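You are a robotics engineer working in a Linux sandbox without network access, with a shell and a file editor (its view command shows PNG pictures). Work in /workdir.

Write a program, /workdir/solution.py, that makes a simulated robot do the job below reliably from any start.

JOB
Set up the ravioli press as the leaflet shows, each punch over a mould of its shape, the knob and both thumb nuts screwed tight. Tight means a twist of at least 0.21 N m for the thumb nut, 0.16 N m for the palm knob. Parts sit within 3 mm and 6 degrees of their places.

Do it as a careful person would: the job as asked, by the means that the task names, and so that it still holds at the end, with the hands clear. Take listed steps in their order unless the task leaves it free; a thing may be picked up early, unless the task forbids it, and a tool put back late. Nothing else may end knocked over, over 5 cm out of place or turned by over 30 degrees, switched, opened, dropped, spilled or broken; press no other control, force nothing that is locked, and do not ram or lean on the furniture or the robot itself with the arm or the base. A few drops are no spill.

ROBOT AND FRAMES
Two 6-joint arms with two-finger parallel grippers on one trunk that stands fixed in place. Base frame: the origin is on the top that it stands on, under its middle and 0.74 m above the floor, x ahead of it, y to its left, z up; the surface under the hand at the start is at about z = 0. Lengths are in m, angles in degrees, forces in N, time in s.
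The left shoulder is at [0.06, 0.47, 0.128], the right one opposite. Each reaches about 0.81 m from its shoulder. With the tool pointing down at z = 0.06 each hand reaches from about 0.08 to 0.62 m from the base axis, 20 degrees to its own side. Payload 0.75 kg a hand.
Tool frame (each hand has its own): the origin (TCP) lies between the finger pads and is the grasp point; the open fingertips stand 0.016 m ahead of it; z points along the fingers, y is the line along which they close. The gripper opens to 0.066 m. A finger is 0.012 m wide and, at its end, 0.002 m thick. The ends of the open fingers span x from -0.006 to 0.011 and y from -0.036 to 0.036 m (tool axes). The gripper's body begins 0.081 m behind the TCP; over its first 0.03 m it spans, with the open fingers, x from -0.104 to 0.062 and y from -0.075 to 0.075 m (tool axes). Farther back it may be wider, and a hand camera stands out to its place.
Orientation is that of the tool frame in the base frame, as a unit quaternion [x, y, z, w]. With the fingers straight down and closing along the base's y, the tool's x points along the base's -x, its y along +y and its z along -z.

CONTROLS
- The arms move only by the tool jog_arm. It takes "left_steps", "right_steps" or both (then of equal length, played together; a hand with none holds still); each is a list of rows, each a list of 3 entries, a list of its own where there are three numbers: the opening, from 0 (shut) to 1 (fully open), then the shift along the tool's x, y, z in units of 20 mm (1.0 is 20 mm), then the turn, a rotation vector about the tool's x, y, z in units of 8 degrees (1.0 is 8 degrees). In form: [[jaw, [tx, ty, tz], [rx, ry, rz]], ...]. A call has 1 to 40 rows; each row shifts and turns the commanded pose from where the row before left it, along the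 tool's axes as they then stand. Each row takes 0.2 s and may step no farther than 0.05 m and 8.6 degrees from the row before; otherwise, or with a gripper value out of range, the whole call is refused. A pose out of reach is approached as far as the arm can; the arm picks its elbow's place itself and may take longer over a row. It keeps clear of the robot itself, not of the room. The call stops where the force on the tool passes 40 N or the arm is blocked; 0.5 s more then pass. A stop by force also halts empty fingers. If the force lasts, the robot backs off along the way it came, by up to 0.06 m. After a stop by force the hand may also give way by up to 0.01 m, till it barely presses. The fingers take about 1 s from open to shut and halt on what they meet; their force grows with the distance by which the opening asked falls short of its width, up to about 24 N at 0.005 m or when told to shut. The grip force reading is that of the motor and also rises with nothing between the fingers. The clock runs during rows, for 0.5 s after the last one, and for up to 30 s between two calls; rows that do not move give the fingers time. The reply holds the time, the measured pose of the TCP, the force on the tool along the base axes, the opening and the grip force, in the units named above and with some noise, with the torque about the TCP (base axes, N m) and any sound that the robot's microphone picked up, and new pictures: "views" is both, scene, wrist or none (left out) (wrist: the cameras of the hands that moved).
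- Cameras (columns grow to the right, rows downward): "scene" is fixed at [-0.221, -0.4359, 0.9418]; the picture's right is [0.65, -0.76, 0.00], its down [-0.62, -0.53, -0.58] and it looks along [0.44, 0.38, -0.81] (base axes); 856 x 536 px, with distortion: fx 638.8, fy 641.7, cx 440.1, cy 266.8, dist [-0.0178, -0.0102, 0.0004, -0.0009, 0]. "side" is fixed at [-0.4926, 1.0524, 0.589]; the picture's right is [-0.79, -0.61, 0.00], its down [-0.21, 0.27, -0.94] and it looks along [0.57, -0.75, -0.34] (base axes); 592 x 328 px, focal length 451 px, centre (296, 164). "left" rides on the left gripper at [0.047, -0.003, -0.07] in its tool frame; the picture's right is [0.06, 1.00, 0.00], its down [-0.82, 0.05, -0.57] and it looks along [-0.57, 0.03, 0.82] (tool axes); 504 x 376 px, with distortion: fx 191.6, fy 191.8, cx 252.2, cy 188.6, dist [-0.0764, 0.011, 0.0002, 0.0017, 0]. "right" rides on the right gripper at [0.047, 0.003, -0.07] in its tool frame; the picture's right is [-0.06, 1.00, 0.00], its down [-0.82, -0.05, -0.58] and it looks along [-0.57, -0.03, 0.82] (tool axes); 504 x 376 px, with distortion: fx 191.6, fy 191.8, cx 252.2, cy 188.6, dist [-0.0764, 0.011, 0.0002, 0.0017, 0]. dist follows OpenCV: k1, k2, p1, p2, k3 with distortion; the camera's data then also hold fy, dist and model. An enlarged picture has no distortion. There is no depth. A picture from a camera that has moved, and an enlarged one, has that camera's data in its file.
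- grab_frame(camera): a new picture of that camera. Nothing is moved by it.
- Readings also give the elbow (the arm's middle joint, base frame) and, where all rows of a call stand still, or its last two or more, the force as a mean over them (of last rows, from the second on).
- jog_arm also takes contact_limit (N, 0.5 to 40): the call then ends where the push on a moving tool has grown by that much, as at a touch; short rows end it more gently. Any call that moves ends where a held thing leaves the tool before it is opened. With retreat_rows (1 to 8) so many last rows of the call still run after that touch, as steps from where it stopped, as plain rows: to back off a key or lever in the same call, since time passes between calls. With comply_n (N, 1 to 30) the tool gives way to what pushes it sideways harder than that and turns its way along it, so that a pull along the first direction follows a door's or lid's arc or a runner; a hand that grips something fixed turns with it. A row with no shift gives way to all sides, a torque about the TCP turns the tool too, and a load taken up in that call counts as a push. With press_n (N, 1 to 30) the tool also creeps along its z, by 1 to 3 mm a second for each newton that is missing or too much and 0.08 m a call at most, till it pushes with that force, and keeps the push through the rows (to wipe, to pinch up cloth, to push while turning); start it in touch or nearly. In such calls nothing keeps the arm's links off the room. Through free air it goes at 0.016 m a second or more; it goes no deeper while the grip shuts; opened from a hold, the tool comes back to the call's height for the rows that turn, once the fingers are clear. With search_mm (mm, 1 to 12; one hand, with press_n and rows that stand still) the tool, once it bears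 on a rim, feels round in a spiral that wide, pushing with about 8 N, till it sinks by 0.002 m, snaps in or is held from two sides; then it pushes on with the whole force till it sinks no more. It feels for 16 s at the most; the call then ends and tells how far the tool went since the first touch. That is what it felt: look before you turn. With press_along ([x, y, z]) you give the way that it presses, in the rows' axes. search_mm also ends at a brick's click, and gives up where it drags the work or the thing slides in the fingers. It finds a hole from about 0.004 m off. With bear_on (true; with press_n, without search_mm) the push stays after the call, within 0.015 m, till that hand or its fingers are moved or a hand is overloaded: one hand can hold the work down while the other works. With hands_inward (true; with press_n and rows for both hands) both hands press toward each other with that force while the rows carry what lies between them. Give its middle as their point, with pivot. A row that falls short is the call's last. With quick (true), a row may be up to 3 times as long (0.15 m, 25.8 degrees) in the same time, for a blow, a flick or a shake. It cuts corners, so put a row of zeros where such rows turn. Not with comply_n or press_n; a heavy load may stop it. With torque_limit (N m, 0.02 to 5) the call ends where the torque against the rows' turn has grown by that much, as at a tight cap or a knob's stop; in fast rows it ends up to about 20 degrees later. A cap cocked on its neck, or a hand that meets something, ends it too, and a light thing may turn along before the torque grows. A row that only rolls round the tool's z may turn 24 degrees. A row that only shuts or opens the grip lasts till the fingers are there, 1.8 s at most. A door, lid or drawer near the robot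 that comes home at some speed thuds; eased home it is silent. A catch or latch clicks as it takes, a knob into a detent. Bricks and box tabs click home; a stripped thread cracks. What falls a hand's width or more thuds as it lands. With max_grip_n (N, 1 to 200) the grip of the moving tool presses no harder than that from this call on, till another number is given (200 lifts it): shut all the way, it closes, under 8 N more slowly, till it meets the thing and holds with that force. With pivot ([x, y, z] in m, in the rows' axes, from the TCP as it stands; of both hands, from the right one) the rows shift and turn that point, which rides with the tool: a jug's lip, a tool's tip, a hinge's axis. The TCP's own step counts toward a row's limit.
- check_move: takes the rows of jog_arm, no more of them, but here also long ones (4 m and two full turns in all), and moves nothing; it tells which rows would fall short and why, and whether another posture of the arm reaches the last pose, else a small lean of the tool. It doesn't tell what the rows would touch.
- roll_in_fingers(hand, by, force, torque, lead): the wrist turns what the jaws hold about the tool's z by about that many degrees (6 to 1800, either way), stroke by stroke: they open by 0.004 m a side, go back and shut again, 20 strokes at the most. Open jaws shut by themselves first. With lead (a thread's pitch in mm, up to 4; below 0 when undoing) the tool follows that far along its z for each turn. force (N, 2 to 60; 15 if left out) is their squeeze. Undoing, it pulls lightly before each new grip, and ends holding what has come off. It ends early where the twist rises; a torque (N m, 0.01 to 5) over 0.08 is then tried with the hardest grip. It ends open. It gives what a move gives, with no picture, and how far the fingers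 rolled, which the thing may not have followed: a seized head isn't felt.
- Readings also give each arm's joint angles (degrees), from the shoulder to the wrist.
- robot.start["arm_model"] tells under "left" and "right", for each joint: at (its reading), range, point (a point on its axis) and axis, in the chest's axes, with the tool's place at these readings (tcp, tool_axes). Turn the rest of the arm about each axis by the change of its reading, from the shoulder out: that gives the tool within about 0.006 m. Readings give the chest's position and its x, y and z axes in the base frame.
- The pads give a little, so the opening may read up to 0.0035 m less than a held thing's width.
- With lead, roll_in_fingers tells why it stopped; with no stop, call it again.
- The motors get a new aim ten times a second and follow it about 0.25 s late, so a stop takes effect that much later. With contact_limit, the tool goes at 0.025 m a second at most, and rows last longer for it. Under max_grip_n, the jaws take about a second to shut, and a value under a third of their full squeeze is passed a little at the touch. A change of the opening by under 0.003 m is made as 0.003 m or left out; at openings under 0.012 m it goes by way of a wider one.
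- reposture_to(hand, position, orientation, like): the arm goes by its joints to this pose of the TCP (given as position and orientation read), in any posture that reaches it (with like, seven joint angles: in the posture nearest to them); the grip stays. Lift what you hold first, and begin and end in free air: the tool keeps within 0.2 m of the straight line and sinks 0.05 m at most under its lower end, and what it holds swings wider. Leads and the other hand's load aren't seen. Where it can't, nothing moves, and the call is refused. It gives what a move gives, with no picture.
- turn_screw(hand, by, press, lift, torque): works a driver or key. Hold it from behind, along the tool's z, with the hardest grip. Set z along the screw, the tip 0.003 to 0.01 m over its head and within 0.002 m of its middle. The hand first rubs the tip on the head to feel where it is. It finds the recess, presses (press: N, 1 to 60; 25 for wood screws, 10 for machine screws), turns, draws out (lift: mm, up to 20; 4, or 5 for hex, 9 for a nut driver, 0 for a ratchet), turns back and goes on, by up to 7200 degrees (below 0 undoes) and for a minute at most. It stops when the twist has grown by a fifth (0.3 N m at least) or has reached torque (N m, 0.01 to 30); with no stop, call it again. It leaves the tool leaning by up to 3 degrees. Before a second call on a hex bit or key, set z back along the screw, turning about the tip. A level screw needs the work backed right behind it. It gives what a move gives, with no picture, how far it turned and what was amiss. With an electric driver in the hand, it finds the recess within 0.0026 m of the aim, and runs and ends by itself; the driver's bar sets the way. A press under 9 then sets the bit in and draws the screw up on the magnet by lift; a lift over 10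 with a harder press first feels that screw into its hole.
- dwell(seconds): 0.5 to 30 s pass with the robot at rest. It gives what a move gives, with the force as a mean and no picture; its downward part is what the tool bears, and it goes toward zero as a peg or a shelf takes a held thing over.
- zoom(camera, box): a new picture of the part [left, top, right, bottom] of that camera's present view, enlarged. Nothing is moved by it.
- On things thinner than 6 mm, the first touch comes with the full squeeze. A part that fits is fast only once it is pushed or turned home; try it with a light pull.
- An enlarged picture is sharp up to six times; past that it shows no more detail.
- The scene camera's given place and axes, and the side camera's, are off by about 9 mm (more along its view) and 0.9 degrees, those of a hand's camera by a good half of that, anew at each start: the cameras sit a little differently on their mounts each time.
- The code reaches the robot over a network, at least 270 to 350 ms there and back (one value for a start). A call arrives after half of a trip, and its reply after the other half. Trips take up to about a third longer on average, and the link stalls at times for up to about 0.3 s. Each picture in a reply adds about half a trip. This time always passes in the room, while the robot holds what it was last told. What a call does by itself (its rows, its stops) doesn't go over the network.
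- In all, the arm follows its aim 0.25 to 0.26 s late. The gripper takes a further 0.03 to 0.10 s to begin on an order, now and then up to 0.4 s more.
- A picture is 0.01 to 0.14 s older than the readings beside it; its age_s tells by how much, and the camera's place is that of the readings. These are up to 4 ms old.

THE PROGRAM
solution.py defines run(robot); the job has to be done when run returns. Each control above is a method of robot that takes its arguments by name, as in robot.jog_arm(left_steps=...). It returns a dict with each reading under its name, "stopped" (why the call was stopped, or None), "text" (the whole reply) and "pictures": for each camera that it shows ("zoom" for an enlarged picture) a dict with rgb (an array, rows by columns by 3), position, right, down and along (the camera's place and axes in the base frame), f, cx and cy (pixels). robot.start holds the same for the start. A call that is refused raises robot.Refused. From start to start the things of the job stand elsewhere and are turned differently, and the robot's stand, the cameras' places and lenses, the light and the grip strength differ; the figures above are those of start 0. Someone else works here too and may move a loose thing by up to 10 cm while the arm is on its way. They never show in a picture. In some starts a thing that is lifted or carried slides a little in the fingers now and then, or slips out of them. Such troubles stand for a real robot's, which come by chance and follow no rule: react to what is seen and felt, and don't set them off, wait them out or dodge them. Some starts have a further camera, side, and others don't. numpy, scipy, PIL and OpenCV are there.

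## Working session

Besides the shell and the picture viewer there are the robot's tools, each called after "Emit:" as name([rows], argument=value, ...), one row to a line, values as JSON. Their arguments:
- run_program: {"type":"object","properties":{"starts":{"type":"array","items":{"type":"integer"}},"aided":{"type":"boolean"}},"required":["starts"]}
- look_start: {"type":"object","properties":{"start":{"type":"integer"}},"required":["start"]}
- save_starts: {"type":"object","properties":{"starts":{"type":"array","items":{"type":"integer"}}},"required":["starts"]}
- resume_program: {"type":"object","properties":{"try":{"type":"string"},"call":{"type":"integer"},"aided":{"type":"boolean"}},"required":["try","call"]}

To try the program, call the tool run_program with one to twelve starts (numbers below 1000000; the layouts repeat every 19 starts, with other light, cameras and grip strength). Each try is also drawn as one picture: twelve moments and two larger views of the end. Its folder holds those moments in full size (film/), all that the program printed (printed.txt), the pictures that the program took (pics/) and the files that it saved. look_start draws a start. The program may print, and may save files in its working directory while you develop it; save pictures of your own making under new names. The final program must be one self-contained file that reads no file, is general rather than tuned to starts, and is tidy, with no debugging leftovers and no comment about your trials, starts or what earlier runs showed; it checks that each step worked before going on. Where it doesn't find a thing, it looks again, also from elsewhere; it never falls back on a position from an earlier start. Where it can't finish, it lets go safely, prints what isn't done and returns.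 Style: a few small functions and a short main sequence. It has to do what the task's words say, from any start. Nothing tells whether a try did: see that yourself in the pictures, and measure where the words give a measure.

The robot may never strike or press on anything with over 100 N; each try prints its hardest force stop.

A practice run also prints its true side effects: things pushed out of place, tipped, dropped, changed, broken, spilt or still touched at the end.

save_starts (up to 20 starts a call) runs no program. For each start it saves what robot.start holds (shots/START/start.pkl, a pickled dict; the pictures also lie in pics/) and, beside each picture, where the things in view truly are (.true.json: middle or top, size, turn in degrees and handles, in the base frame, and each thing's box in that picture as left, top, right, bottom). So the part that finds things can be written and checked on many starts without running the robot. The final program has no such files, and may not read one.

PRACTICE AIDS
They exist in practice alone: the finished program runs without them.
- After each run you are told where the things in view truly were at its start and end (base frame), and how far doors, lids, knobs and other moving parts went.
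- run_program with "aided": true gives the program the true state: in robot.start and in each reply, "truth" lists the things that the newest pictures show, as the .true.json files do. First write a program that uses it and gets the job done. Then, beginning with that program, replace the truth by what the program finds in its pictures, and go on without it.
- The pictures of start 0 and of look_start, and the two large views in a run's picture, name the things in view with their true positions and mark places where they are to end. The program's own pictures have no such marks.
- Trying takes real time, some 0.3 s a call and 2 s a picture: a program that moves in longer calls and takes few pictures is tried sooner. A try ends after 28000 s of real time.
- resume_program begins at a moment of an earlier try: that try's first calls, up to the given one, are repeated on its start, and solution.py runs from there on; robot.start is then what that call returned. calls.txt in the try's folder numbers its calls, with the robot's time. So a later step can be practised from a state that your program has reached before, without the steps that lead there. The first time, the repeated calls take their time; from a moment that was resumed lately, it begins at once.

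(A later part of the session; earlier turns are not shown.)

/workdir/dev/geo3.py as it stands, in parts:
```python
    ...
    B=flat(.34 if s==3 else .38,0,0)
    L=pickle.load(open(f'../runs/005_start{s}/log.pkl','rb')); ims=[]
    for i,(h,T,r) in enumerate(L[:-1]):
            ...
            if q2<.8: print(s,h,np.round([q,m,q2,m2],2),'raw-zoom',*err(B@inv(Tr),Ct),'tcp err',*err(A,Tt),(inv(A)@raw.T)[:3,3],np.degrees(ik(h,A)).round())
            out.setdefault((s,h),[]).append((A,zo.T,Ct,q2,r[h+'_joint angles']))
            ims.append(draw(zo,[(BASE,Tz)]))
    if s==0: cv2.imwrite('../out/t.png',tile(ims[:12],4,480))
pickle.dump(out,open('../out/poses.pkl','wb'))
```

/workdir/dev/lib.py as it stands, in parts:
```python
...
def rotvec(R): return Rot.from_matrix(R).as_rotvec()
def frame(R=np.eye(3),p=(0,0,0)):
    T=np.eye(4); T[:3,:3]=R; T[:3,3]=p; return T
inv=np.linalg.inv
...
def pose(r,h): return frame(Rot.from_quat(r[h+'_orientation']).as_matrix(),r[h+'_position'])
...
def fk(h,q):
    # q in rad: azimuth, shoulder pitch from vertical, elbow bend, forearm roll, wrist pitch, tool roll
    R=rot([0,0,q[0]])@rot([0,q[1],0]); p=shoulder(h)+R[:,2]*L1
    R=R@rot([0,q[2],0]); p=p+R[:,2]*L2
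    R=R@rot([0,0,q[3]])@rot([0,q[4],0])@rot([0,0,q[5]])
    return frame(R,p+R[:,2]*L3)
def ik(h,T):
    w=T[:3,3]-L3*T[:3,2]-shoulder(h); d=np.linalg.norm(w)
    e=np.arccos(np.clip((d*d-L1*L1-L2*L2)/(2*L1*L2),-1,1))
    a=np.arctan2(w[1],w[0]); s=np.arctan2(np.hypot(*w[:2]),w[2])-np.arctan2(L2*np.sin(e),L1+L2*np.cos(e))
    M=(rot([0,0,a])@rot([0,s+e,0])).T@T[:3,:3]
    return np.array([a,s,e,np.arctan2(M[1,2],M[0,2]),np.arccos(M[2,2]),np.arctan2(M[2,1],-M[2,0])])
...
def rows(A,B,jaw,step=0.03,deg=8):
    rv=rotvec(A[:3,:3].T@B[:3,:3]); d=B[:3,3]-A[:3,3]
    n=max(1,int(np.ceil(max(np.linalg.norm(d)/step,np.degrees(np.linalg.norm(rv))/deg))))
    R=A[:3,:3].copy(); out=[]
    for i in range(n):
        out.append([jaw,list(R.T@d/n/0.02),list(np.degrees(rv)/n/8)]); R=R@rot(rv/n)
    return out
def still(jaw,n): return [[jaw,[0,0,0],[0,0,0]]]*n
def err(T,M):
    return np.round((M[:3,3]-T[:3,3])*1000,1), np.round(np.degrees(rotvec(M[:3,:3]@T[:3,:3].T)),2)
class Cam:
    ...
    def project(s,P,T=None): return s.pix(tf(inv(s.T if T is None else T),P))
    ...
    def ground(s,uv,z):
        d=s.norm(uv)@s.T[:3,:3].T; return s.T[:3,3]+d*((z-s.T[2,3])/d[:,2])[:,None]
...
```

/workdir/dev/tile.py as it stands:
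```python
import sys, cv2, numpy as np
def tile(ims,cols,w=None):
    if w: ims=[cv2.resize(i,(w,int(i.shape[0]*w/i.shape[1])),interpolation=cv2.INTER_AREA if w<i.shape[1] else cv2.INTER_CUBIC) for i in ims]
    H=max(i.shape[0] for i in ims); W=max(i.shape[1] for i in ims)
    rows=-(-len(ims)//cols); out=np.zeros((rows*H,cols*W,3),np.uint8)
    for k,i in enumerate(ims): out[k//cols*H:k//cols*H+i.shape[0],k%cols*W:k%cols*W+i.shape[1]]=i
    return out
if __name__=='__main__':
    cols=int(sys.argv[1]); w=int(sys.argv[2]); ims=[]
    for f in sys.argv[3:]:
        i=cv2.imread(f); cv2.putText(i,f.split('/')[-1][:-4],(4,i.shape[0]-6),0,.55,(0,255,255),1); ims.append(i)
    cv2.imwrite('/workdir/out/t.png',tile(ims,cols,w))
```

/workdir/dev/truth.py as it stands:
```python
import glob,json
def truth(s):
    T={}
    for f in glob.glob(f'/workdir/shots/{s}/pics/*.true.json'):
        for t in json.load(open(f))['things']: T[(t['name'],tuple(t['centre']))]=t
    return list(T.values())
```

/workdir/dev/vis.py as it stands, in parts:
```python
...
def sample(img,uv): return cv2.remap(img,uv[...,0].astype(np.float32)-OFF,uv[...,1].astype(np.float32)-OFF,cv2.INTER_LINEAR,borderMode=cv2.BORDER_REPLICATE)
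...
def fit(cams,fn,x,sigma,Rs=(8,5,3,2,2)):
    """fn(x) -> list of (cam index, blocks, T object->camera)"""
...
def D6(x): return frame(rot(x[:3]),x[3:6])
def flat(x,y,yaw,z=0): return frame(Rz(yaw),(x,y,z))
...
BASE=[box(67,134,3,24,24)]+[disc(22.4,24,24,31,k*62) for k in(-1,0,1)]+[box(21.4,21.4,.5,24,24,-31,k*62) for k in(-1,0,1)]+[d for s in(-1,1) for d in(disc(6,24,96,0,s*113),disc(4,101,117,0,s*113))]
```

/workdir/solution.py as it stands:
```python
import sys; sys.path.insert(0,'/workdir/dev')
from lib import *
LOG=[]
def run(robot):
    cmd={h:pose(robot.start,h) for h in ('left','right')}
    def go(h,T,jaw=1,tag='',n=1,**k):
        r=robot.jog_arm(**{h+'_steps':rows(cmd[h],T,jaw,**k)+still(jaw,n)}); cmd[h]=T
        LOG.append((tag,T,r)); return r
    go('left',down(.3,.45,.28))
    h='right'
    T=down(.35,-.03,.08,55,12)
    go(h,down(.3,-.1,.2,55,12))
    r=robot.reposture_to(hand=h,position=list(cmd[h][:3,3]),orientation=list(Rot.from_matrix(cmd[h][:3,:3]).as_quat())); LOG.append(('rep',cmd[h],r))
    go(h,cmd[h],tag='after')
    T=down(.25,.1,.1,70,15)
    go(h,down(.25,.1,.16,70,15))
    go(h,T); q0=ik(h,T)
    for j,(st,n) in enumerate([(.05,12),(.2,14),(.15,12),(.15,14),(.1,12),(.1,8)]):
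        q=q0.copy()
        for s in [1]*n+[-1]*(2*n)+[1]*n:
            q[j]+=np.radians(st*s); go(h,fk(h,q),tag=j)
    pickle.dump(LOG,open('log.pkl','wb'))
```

```bash
cd /workdir; cat > dev/fr.py <<'EOF'
import lib
from lib import *
from scipy.optimize import least_squares
D=[]
for s in (0,12,3):
    for h,T,r in pickle.load(open(f'../runs/005_start{s}/log.pkl','rb')):
        if T is not None: D.append((h,pose(r,h),np.array(r[h+'_joint angles'])))
def conv(h,a,off=11.227):
    s=-1 if h=='left' else 1
    return np.radians([s*a[0],a[1]+off,a[3]-off,s*a[4],a[5],s*a[6]])
def res(x):
    lib.L1,lib.L2,lib.L3=x[:3]; return np.array([np.r_[(inv(fk(h,conv(h,a,x[3])))@T)[:3,3]*1000-np.r_[x[4:6],0]] for h,T,a in D])
x=least_squares(lambda x:res(x).ravel(),[.30585,.3,.2,11.23,0,0]).x; print(x*[1000,1000,1000,1,1,1],res(x).std(0),res(x).mean(0))
def fuse(r,h):
    q=conv(h,r[h+'_joint angles'],x[3]); T=pose(r,h)
    def f(y):
        E=inv(fk(h,y))@T; return np.r_[E[:3,3]*1000,np.degrees(rotvec(E[:3,:3])),np.degrees(y-q)]
    return least_squares(f,q).x
im=np.full((800,1800,3),255,np.uint8)
for k,s in enumerate((0,5)):
    L=pickle.load(open(f'../runs/007_start{s}/log.pkl','rb'))
    for l in L[1:4]: print(l[0],err(l[1],pose(l[2],'right')),l[2]['clock'],l[2]['right_ft_force'])
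    for j in range(6):
        A=np.degrees([(ik('right',T)[j],fuse(r,'right')[j]) for t,T,r in L if t==j]); c0=A[-1,0]; A-=c0
        sc=100/np.abs(A[:,0]).max(); o=np.array([150+300*j,200+400*k])
        P=(A*(sc,-sc)+o).astype(np.int32); cv2.polylines(im,[P],False,(255,0,0)); [cv2.circle(im,tuple(p.tolist()),2,(0,0,255),-1) for p in P]
        cv2.line(im,tuple((o+(-100,100)).tolist()),tuple((o+(100,-100)).tolist()),(180,180,180)); cv2.putText(im,f'j{j} +-{100/sc:.2f}',tuple((o+(-100,-170)).tolist()),0,.6,0)
        print(j,(A[:,0]-A[:,1]).round(2).tolist()[::2])
cv2.imwrite('../out/t.png',im)
EOF
cd dev; python fr.py
```

```text
[305.8967 300.0473 199.7494  11.2093  -0.1424   0.0044] [0.2106 0.2102 0.2664] [ 0.  0. -0.]
 (array([-0.2, -5.2, -3.4]), array([-0.86, -0.06, -0.54])) 7.1 [-5.5, -9.8, -3.6]
rep (array([ 0.1, -3.1, -6.1]), array([-1.02,  0.23, -0.37])) 8.1 [-4.8, -10.4, -5.8]
after (array([-0.3, -2.9, -6.1]), array([-1.03,  0.22, -0.27])) 9.3 [-4.1, -8.0, -2.7]
0 [-0.02, 0.08, 0.19, 0.2, 0.18, 0.21, 0.23, 0.13, 0.01, -0.09, -0.17, -0.14, -0.17, -0.19, -0.21, -0.22, -0.23, -0.24, -0.24, -0.14, -0.05, 0.05, 0.12, 0.18]
1 [-1.1, -0.7, -0.47, -0.15, -0.29, -0.69, -0.62, -0.69, -1.19, -1.58, -2.01, -2.43, -2.82, -3.2, -3.07, -3.11, -3.15, -3.01, -2.89, -3.15, -3.1, -2.58, -2.19, -1.78, -1.4, -0.97, -0.57, -0.2]
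2 [-0.85, -0.52, -0.79, -0.53, -0.59, -0.8, -0.9, -0.61, -0.96, -0.78, -0.12, 0.3, -0.03, -0.15, -0.32, 0.17, 0.06, 0.28, 0.28, 0.47, -0.1, -0.92, -0.6, -0.31]
3 [0.2, 0.34, 0.01, 0.32, 0.03, 0.4, 0.32, 0.3, -0.0, -0.04, -0.03, -0.14, -0.25, -0.29, -0.04, -0.09, -0.14, -0.25, -0.29, -0.21, -0.32, -0.03, 0.08, 0.38, 0.0, 0.3, -0.06, 0.23]
4 [-0.28, -0.04, 0.07, 0.28, 0.01, 0.05, -0.11, -0.48, -0.9, -0.33, -0.52, -0.41, -0.61, -0.71, -0.68, -0.45, -0.74, -0.72, -0.72, -0.53, -0.11, -0.57, -0.36, 0.18]
5 [-0.14, 0.08, 0.28, 0.08, 0.08, -0.12, -0.15, -0.35, -0.55, -0.76, -0.1, -0.21, -0.2, -0.0, 0.2, 0.21]
 (array([-0.6, -2.8, -2.6]), array([-0.86, -0.08, -0.38])) 5.5 [-3.3, -6.7, -2.0]
rep (array([-0.9, -1.7, -3.2]), array([-0.75,  0.09,  0.15])) 6.6 [-2.6, -2.9, 0.7]
after (array([-1. , -1.6, -3.2]), array([-0.75,  0.09,  0.15])) 7.9 [-3.0, -2.5, 1.5]
0 [0.13, 0.11, 0.11, 0.12, 0.12, 0.1, 0.1, -0.01, -0.1, -0.21, -0.26, -0.23, -0.11, -0.17, -0.14, -0.18, -0.19, -0.24, -0.17, -0.07, 0.03, 0.12, 0.17, 0.21]
1 [-1.33, -0.94, -0.72, -0.37, -0.05, -0.39, -0.54, -0.57, -1.14, -1.57, -1.95, -2.34, -2.73, -3.1, -3.02, -2.99, -3.2, -3.2, -3.11, -3.12, -2.76, -2.78, -2.39, -1.97, -1.6, -1.22, -0.78, -0.4]
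2 [-0.26, -0.32, -0.49, -0.3, -0.65, -0.93, -0.89, -0.6, -0.91, -0.19, -0.43, -0.52, 0.13, -0.33, 0.2, 0.19, -0.1, 0.17, 0.17, -0.2, -0.21, 0.22, -0.33, 0.09]
3 [0.36, 0.28, 0.11, 0.41, 0.23, 0.5, 0.55, 0.08, 0.17, -0.14, -0.08, -0.03, -0.33, -0.21, -0.12, -0.08, -0.33, -0.34, -0.29, -0.22, -0.23, -0.23, 0.12, 0.4, 0.15, 0.35, 0.19, 0.13]
4 [-0.39, -0.2, -0.6, -0.39, -0.44, -0.24, -0.23, -0.42, -0.8, -0.59, -0.79, -0.55, -0.81, -0.53, -0.73, -0.18, -0.42, -0.19, -0.19, 0.06, -0.04, 0.15, 0.39, 0.34]
5 [0.17, 0.37, 0.13, 0.33, -0.13, -0.02, -0.22, -0.42, -0.34, -0.28, -0.48, -0.41, -0.41, -0.21, -0.01, 0.2]
```

View /workdir/out/t.png

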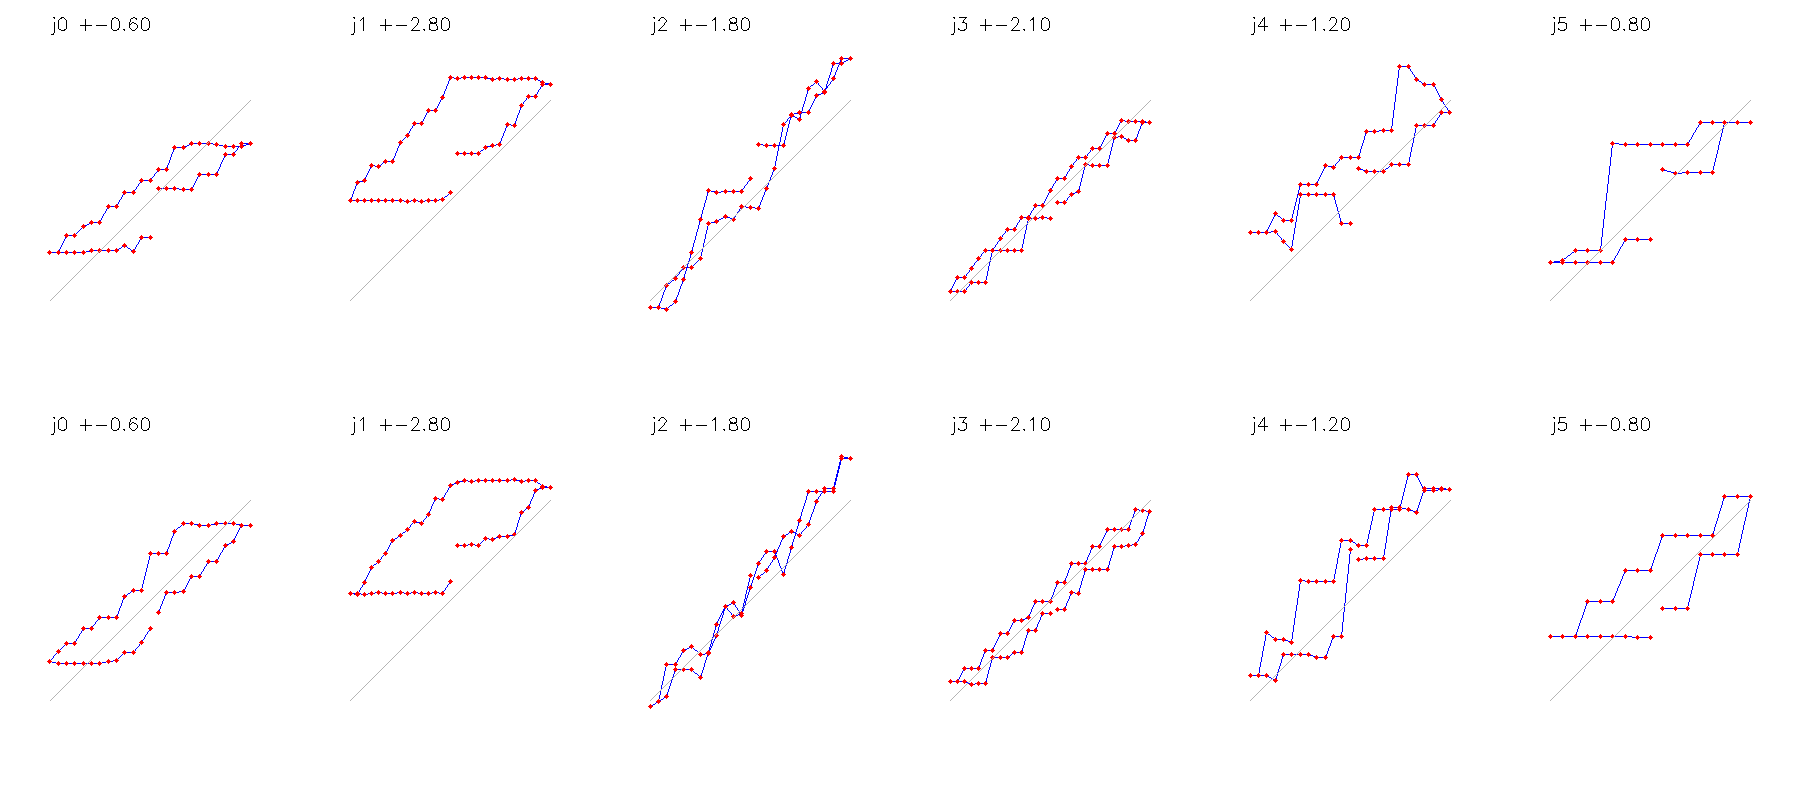

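```bash
cd /workdir; sed -i 's/^L1,L2,L3=.*/L1,L2,L3=0.30585,0.3,0.19975/' dev/lib.py; python - <<'EOF'
s=open('/workdir/solution.py').read()
s=s.replace("rows(cmd[h],T,jaw,**k)+still(jaw,n)","rows(cmd[h],T,jaw,**k)+[[jaw,[0,0,0],[0,0,s*.15]] for s in (1,-1)]+still(jaw,n)")
s=s.replace("(.05,12),(.2,14),(.15,12),(.15,14),(.1,12),(.1,8)","(.05,10),(.2,10),(.15,8),(.1,8),(.1,8),(.1,5)")
open('/workdir/solution.py','w').write(s)
EOF
```

```text
(no output)
```

Emit:
run_program(starts=[0])

```text
start 0: the program ran to its end; ended at 332 s after 202 calls; force stops 0; side effects: none; picture: runs/008_start0/film.png
truly, at the start (base frame, m): round mould middle [0.262, -0.076, 0.01], turned -132.0 degrees; round punch middle [0.477, -0.188, 0.019], turned -117.0 degrees; round mould middle [0.076, -0.264, 0.01], turned -51.0 degrees; round punch middle [0.424, -0.185, 0.016], turned -11.0 degrees; round mould middle [0.16, -0.27, 0.01], turned 100.0 degrees; round punch middle [0.152, -0.368, 0.019], turned -117.0 degrees; square mould middle [0.145, -0.184, 0.01], turned 97.0 degrees; square punch middle [0.495, -0.08, 0.019], turned -165.0 degrees; square mould middle [0.585, -0.318, 0.01], turned -22.0 degrees; square punch middle [0.528, -0.255, 0.019], turned 3.0 degrees; square mould middle [0.287, -0.392, 0.01], turned 119.0 degrees; square punch middle [0.352, -0.264, 0.019], turned 42.0 degrees; punch carrier middle [0.194, 0.277, 0.011], turned -168.0 degrees; top plate middle [0.514, 0.37, 0.019], turned 88.0 degrees; coil spring middle [0.48, 0.166, 0.025], turned 175.0 degrees; coil spring middle [0.187, -0.031, 0.025], turned 147.0 degrees
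truly, at the end (base frame, m): round mould middle [0.262, -0.076, 0.01], turned -132.0 degrees; round punch middle [0.477, -0.188, 0.019], turned -117.0 degrees; round mould middle [0.076, -0.264, 0.01], turned -51.0 degrees; round punch middle [0.424, -0.185, 0.016], turned -11.0 degrees; round mould middle [0.16, -0.27, 0.01], turned 100.0 degrees; round punch middle [0.152, -0.368, 0.019], turned -117.0 degrees; square mould middle [0.145, -0.184, 0.01], turned 97.0 degrees; square punch middle [0.495, -0.08, 0.019], turned -165.0 degrees; square mould middle [0.585, -0.318, 0.01], turned -22.0 degrees; square punch middle [0.528, -0.255, 0.019], turned 3.0 degrees; square mould middle [0.287, -0.392, 0.01], turned 119.0 degrees; square punch middle [0.352, -0.264, 0.019], turned 42.0 degrees; punch carrier middle [0.194, 0.277, 0.011], turned -168.0 degrees; top plate middle [0.514, 0.37, 0.019], turned 88.0 degrees; coil spring middle [0.48, 0.166, 0.025], turned 175.0 degrees; coil spring middle [0.187, -0.031, 0.025], turned 147.0 degrees
```

```bash
cd /workdir/dev; sed -i 's/enumerate((0,5))/enumerate((0,))/; s/007_start/008_start/; s/np.full((800,1800/np.full((400,1800/' fr.py; python fr.py
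```

```text
[305.8967 300.0473 199.7494  11.2093  -0.1424   0.0044] [0.2106 0.2102 0.2664] [ 0.  0. -0.]
 (array([-1. , -4.1, -3. ]), array([-0.95, -0.38, -0.52])) 7.9 [-5.4, -10.0, -3.9]
rep (array([-1.8, -2. , -5.1]), array([-0.9 ,  0.39,  0.17])) 8.9 [-2.9, -5.7, -1.9]
after (array([-2.2, -1.7, -5.1]), array([-0.7 ,  0.51,  0.04])) 10.5 [-4.2, -6.3, -1.3]
0 [0.14, 0.05, 0.11, 0.09, 0.12, 0.06, -0.02, -0.02, -0.06, -0.05, -0.08, -0.12, -0.06, -0.04, -0.11, -0.11, -0.02, 0.01, 0.05, 0.07]
1 [-1.06, -0.65, -0.6, -0.6, -0.52, -0.92, -1.27, -1.7, -2.07, -2.47, -2.9, -3.0, -2.76, -2.56, -2.83, -2.57, -2.16, -1.75, -1.37, -0.98]
2 [0.08, -0.07, 0.2, -0.19, -0.28, -0.21, -0.12, -0.29, -0.2, -0.17, -0.34, -0.14, -0.55, -0.22, 0.05, -0.18]
3 [0.12, -0.07, 0.01, -0.0, -0.07, -0.13, 0.02, 0.11, 0.11, 0.05, 0.08, 0.11, 0.12, 0.18, 0.11, 0.22]
4 [-0.39, -0.09, -0.22, -0.74, -0.48, -0.6, -0.25, -0.01, -0.01, 0.06, -0.14, 0.27, -0.02, -0.25, 0.09, -0.19]
5 [-0.11, -0.1, -0.25, -0.09, -0.41, -0.19, -0.16, -0.18, -0.33, -0.01]
```

View /workdir/out/t.png

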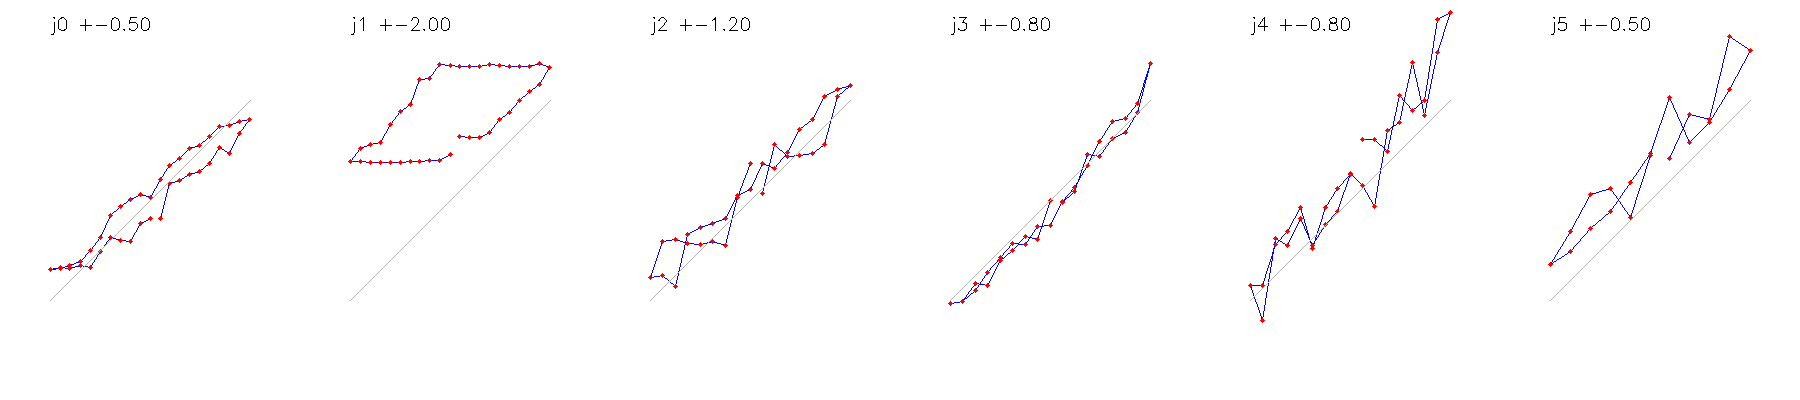

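```bash
cd /workdir/dev; cat > fr2.py <<'EOF'
from lib import *
L=pickle.load(open(f'../runs/007_start0/log.pkl','rb'))
for j,n in((0,14),(4,24),(5,20)):
  k=0
  for t,T,r in L:
    if t==j and k<n:
        k+=1; print(t,(T[:3,3]*1000).round(2),Rot.from_matrix(T[:3,:3]).as_quat().round(4),np.round(np.array(r['right_position'])*1000,1),r['right_joint angles'],r['right_ft_force'])
print(L[2][2]['text'][-500:])
EOF
python fr2.py
```

```text
0 [249.5  100.17 100.  ] [-0.569   0.8119  0.0749  0.1069] [249.6  99.2  87.5] [71.8, 44.7, 0.0, 48.6, -0.6, 73.0, 2.0] [-0.1, 0.7, 1.8]
0 [249.   100.33 100.  ] [-0.5694  0.8116  0.075   0.1069] [249.6  99.2  87.5] [71.8, 44.7, 0.0, 48.6, -0.6, 73.0, 2.0] [-1.9, -3.3, 0.1]
0 [248.51 100.5  100.  ] [-0.5697  0.8114  0.075   0.1068] [249.6  99.1  87.5] [71.8, 44.7, 0.0, 48.6, -0.6, 73.0, 2.0] [0.6, 0.9, 1.9]
0 [248.01 100.66 100.  ] [-0.5701  0.8112  0.0751  0.1068] [249.4  98.6  86.5] [71.8, 44.7, 0.0, 48.8, -0.6, 73.0, 2.0] [3.5, 11.3, 3.5]
0 [247.51 100.82 100.  ] [-0.5704  0.8109  0.0751  0.1068] [249.4  98.6  86.5] [71.8, 44.7, 0.0, 48.8, -0.6, 73.0, 2.0] [4.6, 10.7, 3.7]
0 [247.01 100.99 100.  ] [-0.5708  0.8107  0.0751  0.1067] [248.2  98.   82. ] [71.9, 44.7, 0.0, 49.7, -0.6, 72.3, 1.9] [4.4, 13.1, 4.6]
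0 [246.51 101.15 100.  ] [-0.5711  0.8104  0.0752  0.1067] [248.2  98.   81.9] [71.9, 44.7, 0.0, 49.7, -0.6, 72.3, 1.9] [4.2, 11.6, 2.4]
0 [246.02 101.31 100.  ] [-0.5715  0.8102  0.0752  0.1067] [248.2  98.   81.9] [71.9, 44.7, 0.0, 49.7, -0.6, 72.3, 1.9] [3.1, 10.5, 1.8]
0 [245.52 101.47 100.  ] [-0.5719  0.8099  0.0753  0.1066] [247.   98.2  81.6] [72.0, 44.7, 0.0, 49.8, -0.6, 72.3, 1.9] [5.1, 13.6, 3.2]
0 [245.02 101.64 100.  ] [-0.5722  0.8097  0.0753  0.1066] [247.   98.2  81.6] [72.0, 44.7, 0.0, 49.8, -0.6, 72.3, 1.9] [4.9, 14.0, 2.6]
0 [244.52 101.8  100.  ] [-0.5726  0.8094  0.0754  0.1066] [246.3  98.3  81.4] [72.1, 44.7, 0.0, 49.8, -0.6, 72.3, 1.8] [-0.6, -3.2, -1.8]
0 [244.02 101.96 100.  ] [-0.5729  0.8092  0.0754  0.1065] [246.3  98.3  81.4] [72.1, 44.7, 0.0, 49.8, -0.6, 72.3, 1.8] [-0.1, -3.5, -2.4]
0 [244.52 101.8  100.  ] [-0.5726  0.8094  0.0754  0.1066] [246.3  98.1  81.3] [72.1, 44.7, 0.0, 49.8, -0.6, 72.3, 1.7] [0.3, -1.3, -0.9]
0 [245.02 101.64 100.  ] [-0.5722  0.8097  0.0753  0.1066] [246.3  98.1  81.3] [72.1, 44.7, 0.0, 49.8, -0.6, 72.3, 1.7] [-0.5, -1.0, -0.8]
4 [249.9   99.68  99.91] [-0.5687  0.8122  0.0743  0.1062] [250.2  96.3  86.6] [71.7, 44.4, 0.0, 49.4, -0.7, 73.1, 1.9] [-4.3, -13.7, -3.8]
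4 [249.79  99.36  99.82] [-0.5688  0.8123  0.0738  0.1055] [250.2  96.3  86.6] [71.7, 44.4, 0.0, 49.4, -0.7, 73.0, 1.9] [-0.9, -0.9, 0.6]
4 [249.69  99.04  99.73] [-0.5689  0.8124  0.0733  0.1048] [250.2  96.3  86.6] [71.7, 44.4, 0.0, 49.4, -0.7, 73.0, 1.9] [-0.1, -1.2, -0.7]
4 [249.58  98.72  99.64] [-0.5689  0.8125  0.0728  0.1041] [250.2  96.3  86.6] [71.7, 44.4, 0.0, 49.4, -0.7, 73.0, 1.9] [-0.5, -1.4, -1.0]
4 [249.48  98.4   99.56] [-0.569   0.8126  0.0723  0.1035] [249.5  96.2  86.7] [71.7, 44.4, 0.0, 49.4, -0.6, 73.1, 1.9] [-1.8, -5.0, -1.4]
4 [249.37  98.08  99.47] [-0.569   0.8127  0.0718  0.1028] [249.5  96.2  86.7] [71.7, 44.4, 0.0, 49.4, -0.6, 73.1, 1.9] [-1.7, -5.3, -2.3]
4 [249.26  97.76  99.38] [-0.5691  0.8128  0.0712  0.1021] [249.5  96.2  86.6] [71.7, 44.4, 0.0, 49.4, -0.6, 73.1, 1.9] [2.4, 6.9, 0.9]
4 [249.16  97.44  99.3 ] [-0.5692  0.8129  0.0707  0.1014] [249.3  94.7  86.2] [71.7, 44.4, 0.0, 49.4, -0.6, 73.6, 1.9] [-3.5, -13.0, -3.7]
4 [249.05  97.11  99.21] [-0.5692  0.813   0.0702  0.1007] [249.3  94.7  86.2] [71.7, 44.4, 0.0, 49.4, -0.6, 73.6, 1.9] [-5.3, -12.8, -3.1]
4 [248.95  96.79  99.13] [-0.5693  0.8131  0.0697  0.1   ] [249.3  94.7  86.2] [71.7, 44.4, 0.0, 49.4, -0.6, 73.6, 1.9] [-1.8, -4.4, -0.6]
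4 [248.84  96.47  99.04] [-0.5693  0.8132  0.0692  0.0993] [248.1  94.5  86.3] [71.7, 44.4, 0.0, 49.4, -0.4, 73.7, 1.9] [-2.0, -5.8, -2.0]
4 [248.74  96.15  98.96] [-0.5694  0.8132  0.0686  0.0986] [248.1  94.5  86.3] [71.7, 44.4, 0.0, 49.4, -0.4, 73.7, 1.9] [-1.8, -3.8, -1.4]
4 [248.84  96.47  99.04] [-0.5693  0.8132  0.0692  0.0993] [247.9  94.   86.2] [71.7, 44.4, 0.0, 49.4, -0.4, 73.9, 1.9] [-3.0, -7.6, -2.8]
4 [248.95  96.79  99.13] [-0.5693  0.8131  0.0697  0.1   ] [248.1  93.9  86.5] [71.7, 44.4, 0.0, 49.2, -0.4, 74.1, 1.9] [-5.9, -16.0, -4.5]
4 [249.05  97.11  99.21] [-0.5692  0.813   0.0702  0.1007] [248.1  93.9  86.5] [71.7, 44.4, 0.0, 49.2, -0.4, 74.1, 1.9] [-4.9, -16.2, -4.1]
4 [249.16  97.44  99.3 ] [-0.5692  0.8129  0.0707  0.1014] [248.1  93.7  86.5] [71.7, 44.4, 0.0, 49.2, -0.4, 74.1, 1.9] [-4.3, -12.7, -3.3]
4 [249.26  97.76  99.38] [-0.5691  0.8128  0.0712  0.1021] [248.3  94.3  88.1] [71.7, 44.4, 0.0, 48.9, -0.4, 74.3, 1.9] [-4.6, -12.9, -3.0]
4 [249.37  98.08  99.47] [-0.569   0.8127  0.0718  0.1028] [248.3  94.3  88.1] [71.7, 44.4, 0.0, 48.9, -0.4, 74.3, 1.9] [-3.5, -12.8, -3.1]
4 [249.48  98.4   99.56] [-0.569   0.8126  0.0723  0.1035] [249.3  96.   88. ] [71.7, 44.4, 0.0, 49.1, -0.5, 73.5, 1.9] [3.9, 11.2, 3.3]
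4 [249.58  98.72  99.64] [-0.5689  0.8125  0.0728  0.1041] [249.3  96.   88. ] [71.7, 44.4, 0.0, 49.1, -0.5, 73.5, 1.9] [3.9, 10.9, 4.0]
4 [249.69  99.04  99.73] [-0.5689  0.8124  0.0733  0.1048] [249.3  96.1  88. ] [71.7, 44.4, 0.0, 49.1, -0.5, 73.5, 1.9] [-0.7, -1.9, 0.0]
4 [249.79  99.36  99.82] [-0.5688  0.8123  0.0738  0.1055] [249.3  96.1  88. ] [71.7, 44.4, 0.0, 49.1, -0.5, 73.5, 1.9] [-0.1, 1.5, 1.5]
4 [249.9   99.68  99.91] [-0.5687  0.8122  0.0743  0.1062] [249.5  97.2  88.3] [71.7, 44.4, 0.0, 49.1, -0.5, 73.2, 1.9] [0.5, 2.2, 2.4]
4 [250. 100. 100.] [-0.5687  0.8121  0.0749  0.1069] [249.5  97.2  88.3] [71.7, 44.4, 0.0, 49.1, -0.5, 73.2, 1.9] [2.4, 1.7, 0.8]
5 [250. 100. 100.] [-0.568   0.8126  0.075   0.1069] [248.2  96.9  84.9] [71.7, 44.4, 0.0, 49.7, -0.4, 72.7, 2.0] [-4.7, -12.7, -3.5]
5 [250. 100. 100.] [-0.5673  0.8131  0.0751  0.1068] [249.   97.1  87. ] [71.7, 44.4, 0.0, 49.3, -0.4, 73.0, 2.0] [-6.0, -16.0, -3.8]
5 [250. 100. 100.] [-0.5665  0.8136  0.0751  0.1067] [249.   97.1  87.1] [71.7, 44.4, 0.0, 49.3, -0.4, 73.0, 2.0] [-4.9, -16.5, -4.7]
5 [250. 100. 100.] [-0.5658  0.8141  0.0752  0.1067] [249.   97.1  87.1] [71.7, 44.4, 0.0, 49.3, -0.4, 73.0, 2.0] [-3.2, -9.1, -2.4]
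5 [250. 100. 100.] [-0.5651  0.8146  0.0753  0.1066] [249.   97.1  87.1] [71.7, 44.4, 0.0, 49.3, -0.4, 73.0, 2.0] [-2.3, -8.6, -2.9]
5 [250. 100. 100.] [-0.5644  0.8151  0.0754  0.1065] [249.   97.1  87.1] [71.7, 44.4, 0.0, 49.3, -0.4, 73.0, 2.4] [1.7, 3.7, 0.6]
5 [250. 100. 100.] [-0.5637  0.8156  0.0755  0.1065] [249.   97.1  87.1] [71.7, 44.4, 0.0, 49.3, -0.4, 73.0, 2.4] [-3.1, -8.9, -2.5]
5 [250. 100. 100.] [-0.563   0.8161  0.0756  0.1064] [249.   97.1  87.1] [71.7, 44.4, 0.0, 49.3, -0.4, 73.0, 2.4] [-2.5, -9.1, -3.0]
5 [250. 100. 100.] [-0.5637  0.8156  0.0755  0.1065] [249.1  97.4  87.1] [71.7, 44.4, 0.0, 49.3, -0.4, 72.9, 2.4] [2.4, 7.0, 2.3]
5 [250. 100. 100.] [-0.5644  0.8151  0.0754  0.1065] [249.1  97.4  87.1] [71.7, 44.4, 0.0, 49.3, -0.4, 72.9, 2.4] [2.3, 7.1, 3.0]
5 [250. 100. 100.] [-0.5651  0.8146  0.0753  0.1066] [249.1  97.4  87.1] [71.7, 44.4, 0.0, 49.3, -0.4, 72.9, 2.4] [2.6, 7.2, 2.4]
5 [250. 100. 100.] [-0.5658  0.8141  0.0752  0.1067] [249.1  97.4  87.1] [71.7, 44.4, 0.0, 49.3, -0.4, 72.9, 2.4] [2.9, 6.6, 2.8]
5 [250. 100. 100.] [-0.5665  0.8136  0.0751  0.1067] [249.7  97.5  87.8] [71.7, 44.4, 0.0, 49.1, -0.5, 73.0, 2.2] [-5.9, -17.2, -3.7]
5 [250. 100. 100.] [-0.5673  0.8131  0.0751  0.1068] [249.7  97.5  87.8] [71.7, 44.4, 0.0, 49.1, -0.5, 73.0, 2.2] [-5.7, -16.5, -3.3]
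5 [250. 100. 100.] [-0.568   0.8126  0.075   0.1069] [249.7  97.5  87.8] [71.7, 44.4, 0.0, 49.1, -0.5, 73.0, 2.2] [-5.1, -16.6, -4.4]
5 [250. 100. 100.] [-0.5687  0.8121  0.0749  0.1069] [249.7  97.5  87.8] [71.7, 44.4, 0.0, 49.1, -0.5, 73.0, 2.2] [-5.4, -16.5, -4.4]
5 [250. 100. 100.] [-0.5694  0.8116  0.0748  0.107 ] [249.7  97.5  87.8] [71.7, 44.4, 0.0, 49.1, -0.5, 73.0, 2.2] [-5.5, -17.1, -4.4]
5 [250. 100. 100.] [-0.5701  0.8112  0.0747  0.1071] [249.7  97.5  87.8] [71.7, 44.4, 0.0, 49.1, -0.5, 73.0, 2.2] [-5.1, -17.0, -3.7]
5 [250. 100. 100.] [-0.5708  0.8107  0.0746  0.1071] [250.   98.2  89.8] [71.7, 44.4, 0.0, 48.8, -0.6, 73.2, 2.2] [-6.5, -18.6, -3.7]
5 [250. 100. 100.] [-0.5715  0.8102  0.0745  0.1072] [249.6  97.7  90.6] [71.7, 44.4, 0.0, 48.6, -0.6, 73.5, 1.3] [-5.8, -18.5, -4.0]
s: [3.6, -20.7, 0.0, 102.0, 0.6, 99.6, 3.7]
left_elbow: [0.0101, 0.473, 0.4299]
right_position: [0.3001, -0.1031, 0.1939]
right_orientation: [-0.457, 0.884, 0.041, 0.087]
right_ft_force: [-4.8, -10.4, -5.8]
right_wrist_torque: [0.19, -0.19, -0.01]
right_gripper_width: 0.0659
right_gripper_force: 0.0
right_joint angles: [57.2, 8.2, 0.0, 86.8, -0.9, 74.0, 2.6]
right_elbow: [0.115, -0.3841, 0.4159]
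chest position: [0.0002, 0.0, 0.1279]
chest axes: [[1.0, 0.0, 0.0], [0.0, 1.0, 0.0], [0.0, 0.0, 1.0]]
```

```bash
cd /workdir/dev; cat > fr3.py <<'EOF'
from lib import *
def conv(h,a,off=11.21):
    s=-1 if h=='left' else 1
    return np.radians([s*a[0],a[1]+off,a[3]-off,s*a[4],a[5],s*a[6]])
def jac(q):
    T=fk('right',q); J=[]
    for e in np.eye(6)*1e-5:
        U=fk('right',q+e); J.append(np.r_[U[:3,3]-T[:3,3],rotvec(U[:3,:3]@T[:3,:3].T)]/1e-5)
    return np.array(J).T
for run in('008_start0','007_start0'):
  L=[l for l in pickle.load(open(f'../runs/{run}/log.pkl','rb')) if isinstance(l[0],int)]
  Q=np.array([conv('right',r['right_joint angles']) for t,T,r in L])
  tau=np.array([jac(q).T@np.r_[r['right_ft_force'],r['right_wrist_torque']] for q,(t,T,r) in zip(Q,L)])
  for pd in(3,4,9):
    for qd in(2,3,4,9):
        C=np.array([ik('right',frame(Rot.from_quat(Rot.from_matrix(T[:3,:3]).as_quat().round(qd)).as_matrix(),T[:3,3].round(pd))) for t,T,r in L])
        lag=C-Q
        print(run,pd,qd,np.degrees(lag.std(0)).round(3),np.array([np.corrcoef(lag[:,j],tau[:,j])[0,1] for j in range(6)]).round(2),np.array([np.polyfit(lag[:,j],tau[:,j],1)[0] for j in range(6)]).round())
EOF
python fr3.py
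```

```text
008_start0 3 2 [0.14  0.627 0.723 0.455 0.698 0.296] [-0.06 -0.02  0.04  0.05 -0.18 -0.2 ] [ -7.  -4.   9.   1. -30.  -1.]
008_start0 3 3 [0.056 0.518 0.316 0.107 0.245 0.157] [-0.16 -0.    0.04 -0.02 -0.47 -0.23] [ -52.   -0.   23.   -1. -221.   -2.]
008_start0 3 4 [0.057 0.516 0.309 0.099 0.247 0.151] [-0.16 -0.    0.05 -0.03 -0.48 -0.23] [ -52.   -1.   29.   -2. -222.   -3.]
008_start0 3 9 [0.057 0.516 0.309 0.099 0.247 0.151] [-0.16 -0.    0.06 -0.03 -0.48 -0.23] [ -52.   -1.   30.   -2. -224.   -3.]
008_start0 4 2 [0.134 0.61  0.68  0.454 0.683 0.296] [-0.08 -0.02  0.05  0.05 -0.19 -0.19] [-11.  -4.  13.   1. -32.  -1.]
008_start0 4 3 [0.053 0.501 0.253 0.106 0.228 0.153] [-0.23  0.    0.08 -0.02 -0.53 -0.21] [ -79.    0.   50.   -1. -264.   -2.]
008_start0 4 4 [0.053 0.501 0.251 0.098 0.234 0.146] [-0.23 -0.    0.09 -0.02 -0.53 -0.22] [ -80.   -0.   58.   -1. -257.   -2.]
008_start0 4 9 [0.053 0.501 0.252 0.098 0.234 0.146] [-0.23 -0.    0.09 -0.02 -0.53 -0.22] [ -80.   -1.   61.   -2. -258.   -2.]
008_start0 9 2 [0.134 0.61  0.68  0.454 0.683 0.296] [-0.08 -0.02  0.05  0.05 -0.19 -0.19] [-11.  -4.  12.   1. -32.  -1.]
008_start0 9 3 [0.053 0.502 0.252 0.106 0.228 0.153] [-0.23  0.    0.07 -0.02 -0.53 -0.22] [ -79.    0.   48.   -1. -264.   -2.]
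008_start0 9 4 [0.053 0.502 0.251 0.098 0.234 0.146] [-0.23 -0.    0.08 -0.02 -0.52 -0.22] [ -81.   -0.   56.   -1. -256.   -2.]
008_start0 9 9 [0.053 0.502 0.251 0.098 0.234 0.146] [-0.23 -0.    0.09 -0.02 -0.53 -0.22] [ -81.   -1.   58.   -1. -257.   -2.]
007_start0 3 2 [0.144 0.673 0.728 0.436 0.694 0.346] [-0.02  0.   -0.07 -0.15 -0.05 -0.08] [ -3.   1. -16.  -2.  -8.  -0.]
007_start0 3 3 [0.077 0.587 0.419 0.127 0.365 0.121] [-0.22 -0.06  0.07 -0.23 -0.31 -0.29] [-55. -10.  29. -13. -99.  -3.]
007_start0 3 4 [0.076 0.587 0.424 0.126 0.37  0.117] [-0.23 -0.06  0.08 -0.23 -0.31 -0.3 ] [-57. -10.  30. -13. -98.  -4.]
007_start0 3 9 [0.076 0.587 0.424 0.125 0.37  0.116] [-0.23 -0.06  0.08 -0.24 -0.31 -0.3 ] [-57. -10.  29. -13. -98.  -4.]
007_start0 4 2 [0.142 0.673 0.689 0.435 0.68  0.347] [-0.03  0.02 -0.11 -0.15 -0.03 -0.07] [ -4.   2. -25.  -2.  -6.  -0.]
007_start0 4 3 [0.077 0.59  0.368 0.127 0.349 0.12 ] [-0.23 -0.04  0.02 -0.23 -0.3  -0.28] [-58.  -7.  10. -13. -98.  -3.]
007_start0 4 4 [0.076 0.591 0.374 0.125 0.353 0.114] [-0.24 -0.04  0.03 -0.23 -0.3  -0.29] [-61.  -7.  11. -13. -97.  -4.]
007_start0 4 9 [0.076 0.591 0.374 0.125 0.354 0.114] [-0.24 -0.04  0.03 -0.23 -0.3  -0.29] [-61.  -7.  11. -13. -97.  -4.]
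007_start0 9 2 [0.142 0.673 0.689 0.435 0.68  0.347] [-0.03  0.02 -0.1  -0.15 -0.03 -0.07] [ -4.   2. -25.  -2.  -6.  -0.]
007_start0 9 3 [0.077 0.59  0.368 0.127 0.348 0.12 ] [-0.24 -0.05  0.02 -0.23 -0.3  -0.28] [-59.  -8.  11. -13. -99.  -3.]
007_start0 9 4 [0.076 0.591 0.373 0.125 0.353 0.114] [-0.25 -0.05  0.03 -0.23 -0.3  -0.29] [-62.  -8.  12. -13. -98.  -4.]
007_start0 9 9 [0.076 0.591 0.374 0.125 0.353 0.114] [-0.24 -0.05  0.03 -0.23 -0.3  -0.29] [-62.  -8.  12. -13. -97.  -4.]
```

```bash
cd /workdir/dev; cat > geo5.py <<'EOF'
from vis import *
from truth import truth
from tile import tile
import json
from scipy.optimize import least_squares
ims=[]; CAM={}
for s in range(19):
    d=pickle.load(open(f'../shots/{s}/start.pkl','rb')); c=Cam(d['pictures']['scene'])
    T=[t for t in json.load(open(f'../shots/{s}/pics/000_scene.true.json'))['things'] if t['size'][0]<.1]
    P=np.array([t['centre'] for t in T]); U=np.array([np.reshape(t['box'],(2,2)).mean(0) for t in T])
    x=least_squares(lambda x:np.r_[(c.project(P,c.T@D6(x))-U).ravel(),x/.01],np.zeros(6),loss='soft_l1').x; c.T=c.T@D6(x); CAM[s]=c
    X,Y=np.meshgrid(np.arange(.8,-.15,-.0025),np.arange(.7,-.8,-.0025),indexing='ij')
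    top=sample(c.rgb,c.project(np.dstack([X,Y,0*X+.024]).reshape(-1,3)).reshape(*X.shape,2))
    f=top.astype(float); red=((f[...,0]>1.9*f[...,1])&(f[...,0]>50)&(f[...,2]>.6*f[...,1])&(abs(Y)<.3)&(X<.5)&(X>.2)).astype(np.float32)
    S=cv2.blur(red,(107,53)); k=np.unravel_index(S.argmax(),S.shape); x0=[X[k],Y[k],0]
    best=max((fit([c],lambda x:[(0,BASE,inv(c.T)@flat(*x))],np.add(x0,[0,dy,0]),[.01,.01,3],(5,4,3,2)) for dy in(-.02,0,.02)),key=lambda b:b[1]); print(s,best[0].round(3),round(best[1],2))
    ims.append(top[:,:,::-1])
cv2.imwrite('../out/t.png',tile([ims[i] for i in (0,1,3,4,5,11)],3))
def tri(obs):
    return least_squares(lambda p:np.concatenate([CAM[s].project(p)-uv for s,uv in obs]),[0,0,.3]).x.round(3)
print('pole foot top',tri([(0,(326,378)),(1,(590,356)),(8,(310,243)),(12,(562,245))]))
print('pole knee',tri([(0,(66,207)),(1,(778,243)),(10,(728,118)),(11,(80,122)),(14,(750,200))]))
print('head',tri([(1,(776,165)),(10,(720,40)),(14,(756,82)),(2,(180,100))]))
print('leaflet top',tri([(0,(494,2)),(12,(81,250)),(13,(705,138)),(8,(665,117))]),tri([(0,(698,97)),(12,(150,104)),(13,(728,292)),(8,(690,247))]))
print('arm base',CAM[13].ground([(281,492),(337,467),(353,420),(333,380),(228,472)],0.005),CAM[13].ground([(283,463)],.01))
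print('tray',CAM[5].ground([(610,320),(684,362),(638,444)],.025),CAM[2].ground([(560,365),(621,421),(562,470),(499,409)],.025))
EOF
python geo5.py
cat > geo6.py <<'EOF'
from vis import *
from tile import tile
MO={(0,'right'):([-.3,-.5,-.2],[-1.2,0,-1]),(0,'left'):([-.4,-.2,.3],[3.1,1.9,-3.7]),(12,'right'):([-.2,.7,.2],[4.6,-4.9,-10.1]),(12,'left'):([.2,-.1,.1],[-3.5,.5,5.3]),(3,'right'):([.2,0,-.3],[3.6,-2.2,.2]),(3,'left'):([.5,-.7,-.1],[2.7,.1,2])}
from scipy.optimize import least_squares
obs=[]; keys=list(MO); M0=[]
for s,h in keys:
    L=pickle.load(open(f'../runs/005_start{s}/log.pkl','rb'))
    M=np.mean([inv(pose(r,h))@Cam(r['pictures'][h]).T for g,T,r in L if g==h and r['pictures']],0); U,_,V=np.linalg.svd(M[:3,:3]); M[:3,:3]=U@V
    M0.append(D6(np.r_[np.radians(MO[s,h][0]),np.array(MO[s,h][1])/1000])@M)
    for i,(g,T,r) in enumerate(L[:-1]):
        if g==h and L[i+1][0].startswith('zoom') and abs(T[1,3])>.2: obs.append((len(M0)-1,Cam(L[i+1][2]['pictures']['zoom']),r[h+'_gripper_width'],Cam(r['pictures'][h])))
print([o[2] for o in obs[:10]])
c=obs[2][1]; c.T=M0[0]; print(obs[2][2],c.ground([(150,162),(157,160),(166,207),(340,149),(348,148),(337,195)],.016)*1000)
c=obs[0][3]; c.T=M0[0]
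cv2.imwrite('../out/t2.png',tile([cv2.resize(np.clip((obs[k][3].rgb[:,:,::-1]/255.)**.5*300,0,255).astype(np.uint8),None,fx=1.8,fy=1.8) for k in(0,3)],2))
pickle.dump((obs,M0),open('../out/fing.pkl','wb'))
EOF
python geo6.py
```

```text
0 [ 0.368 -0.009 -1.269] 0.55
[0.0659, 0.05, 0.0329, 0.017, 0.0, 0.0659, 0.05, 0.0329, 0.017, 0.0]
0.0329 [[  8.1087 -17.8628  16.    ]
 [  8.4293 -16.5212  16.    ]
 [ -1.5439 -16.4249  16.    ]
 [  8.6193  16.7284  16.    ]
 [  8.7288  18.1598  16.    ]
 [ -0.8648  16.5344  16.    ]]Traceback (most recent call last):
  File "/workdir/dev/geo5.py", line 10, in <module>
    P=np.array([t['centre'] for t in T]); U=np.array([np.reshape(t['box'],(2,2)).mean(0) for t in T])
                                                                 ~^^^^^^^
KeyError: 'box'
```

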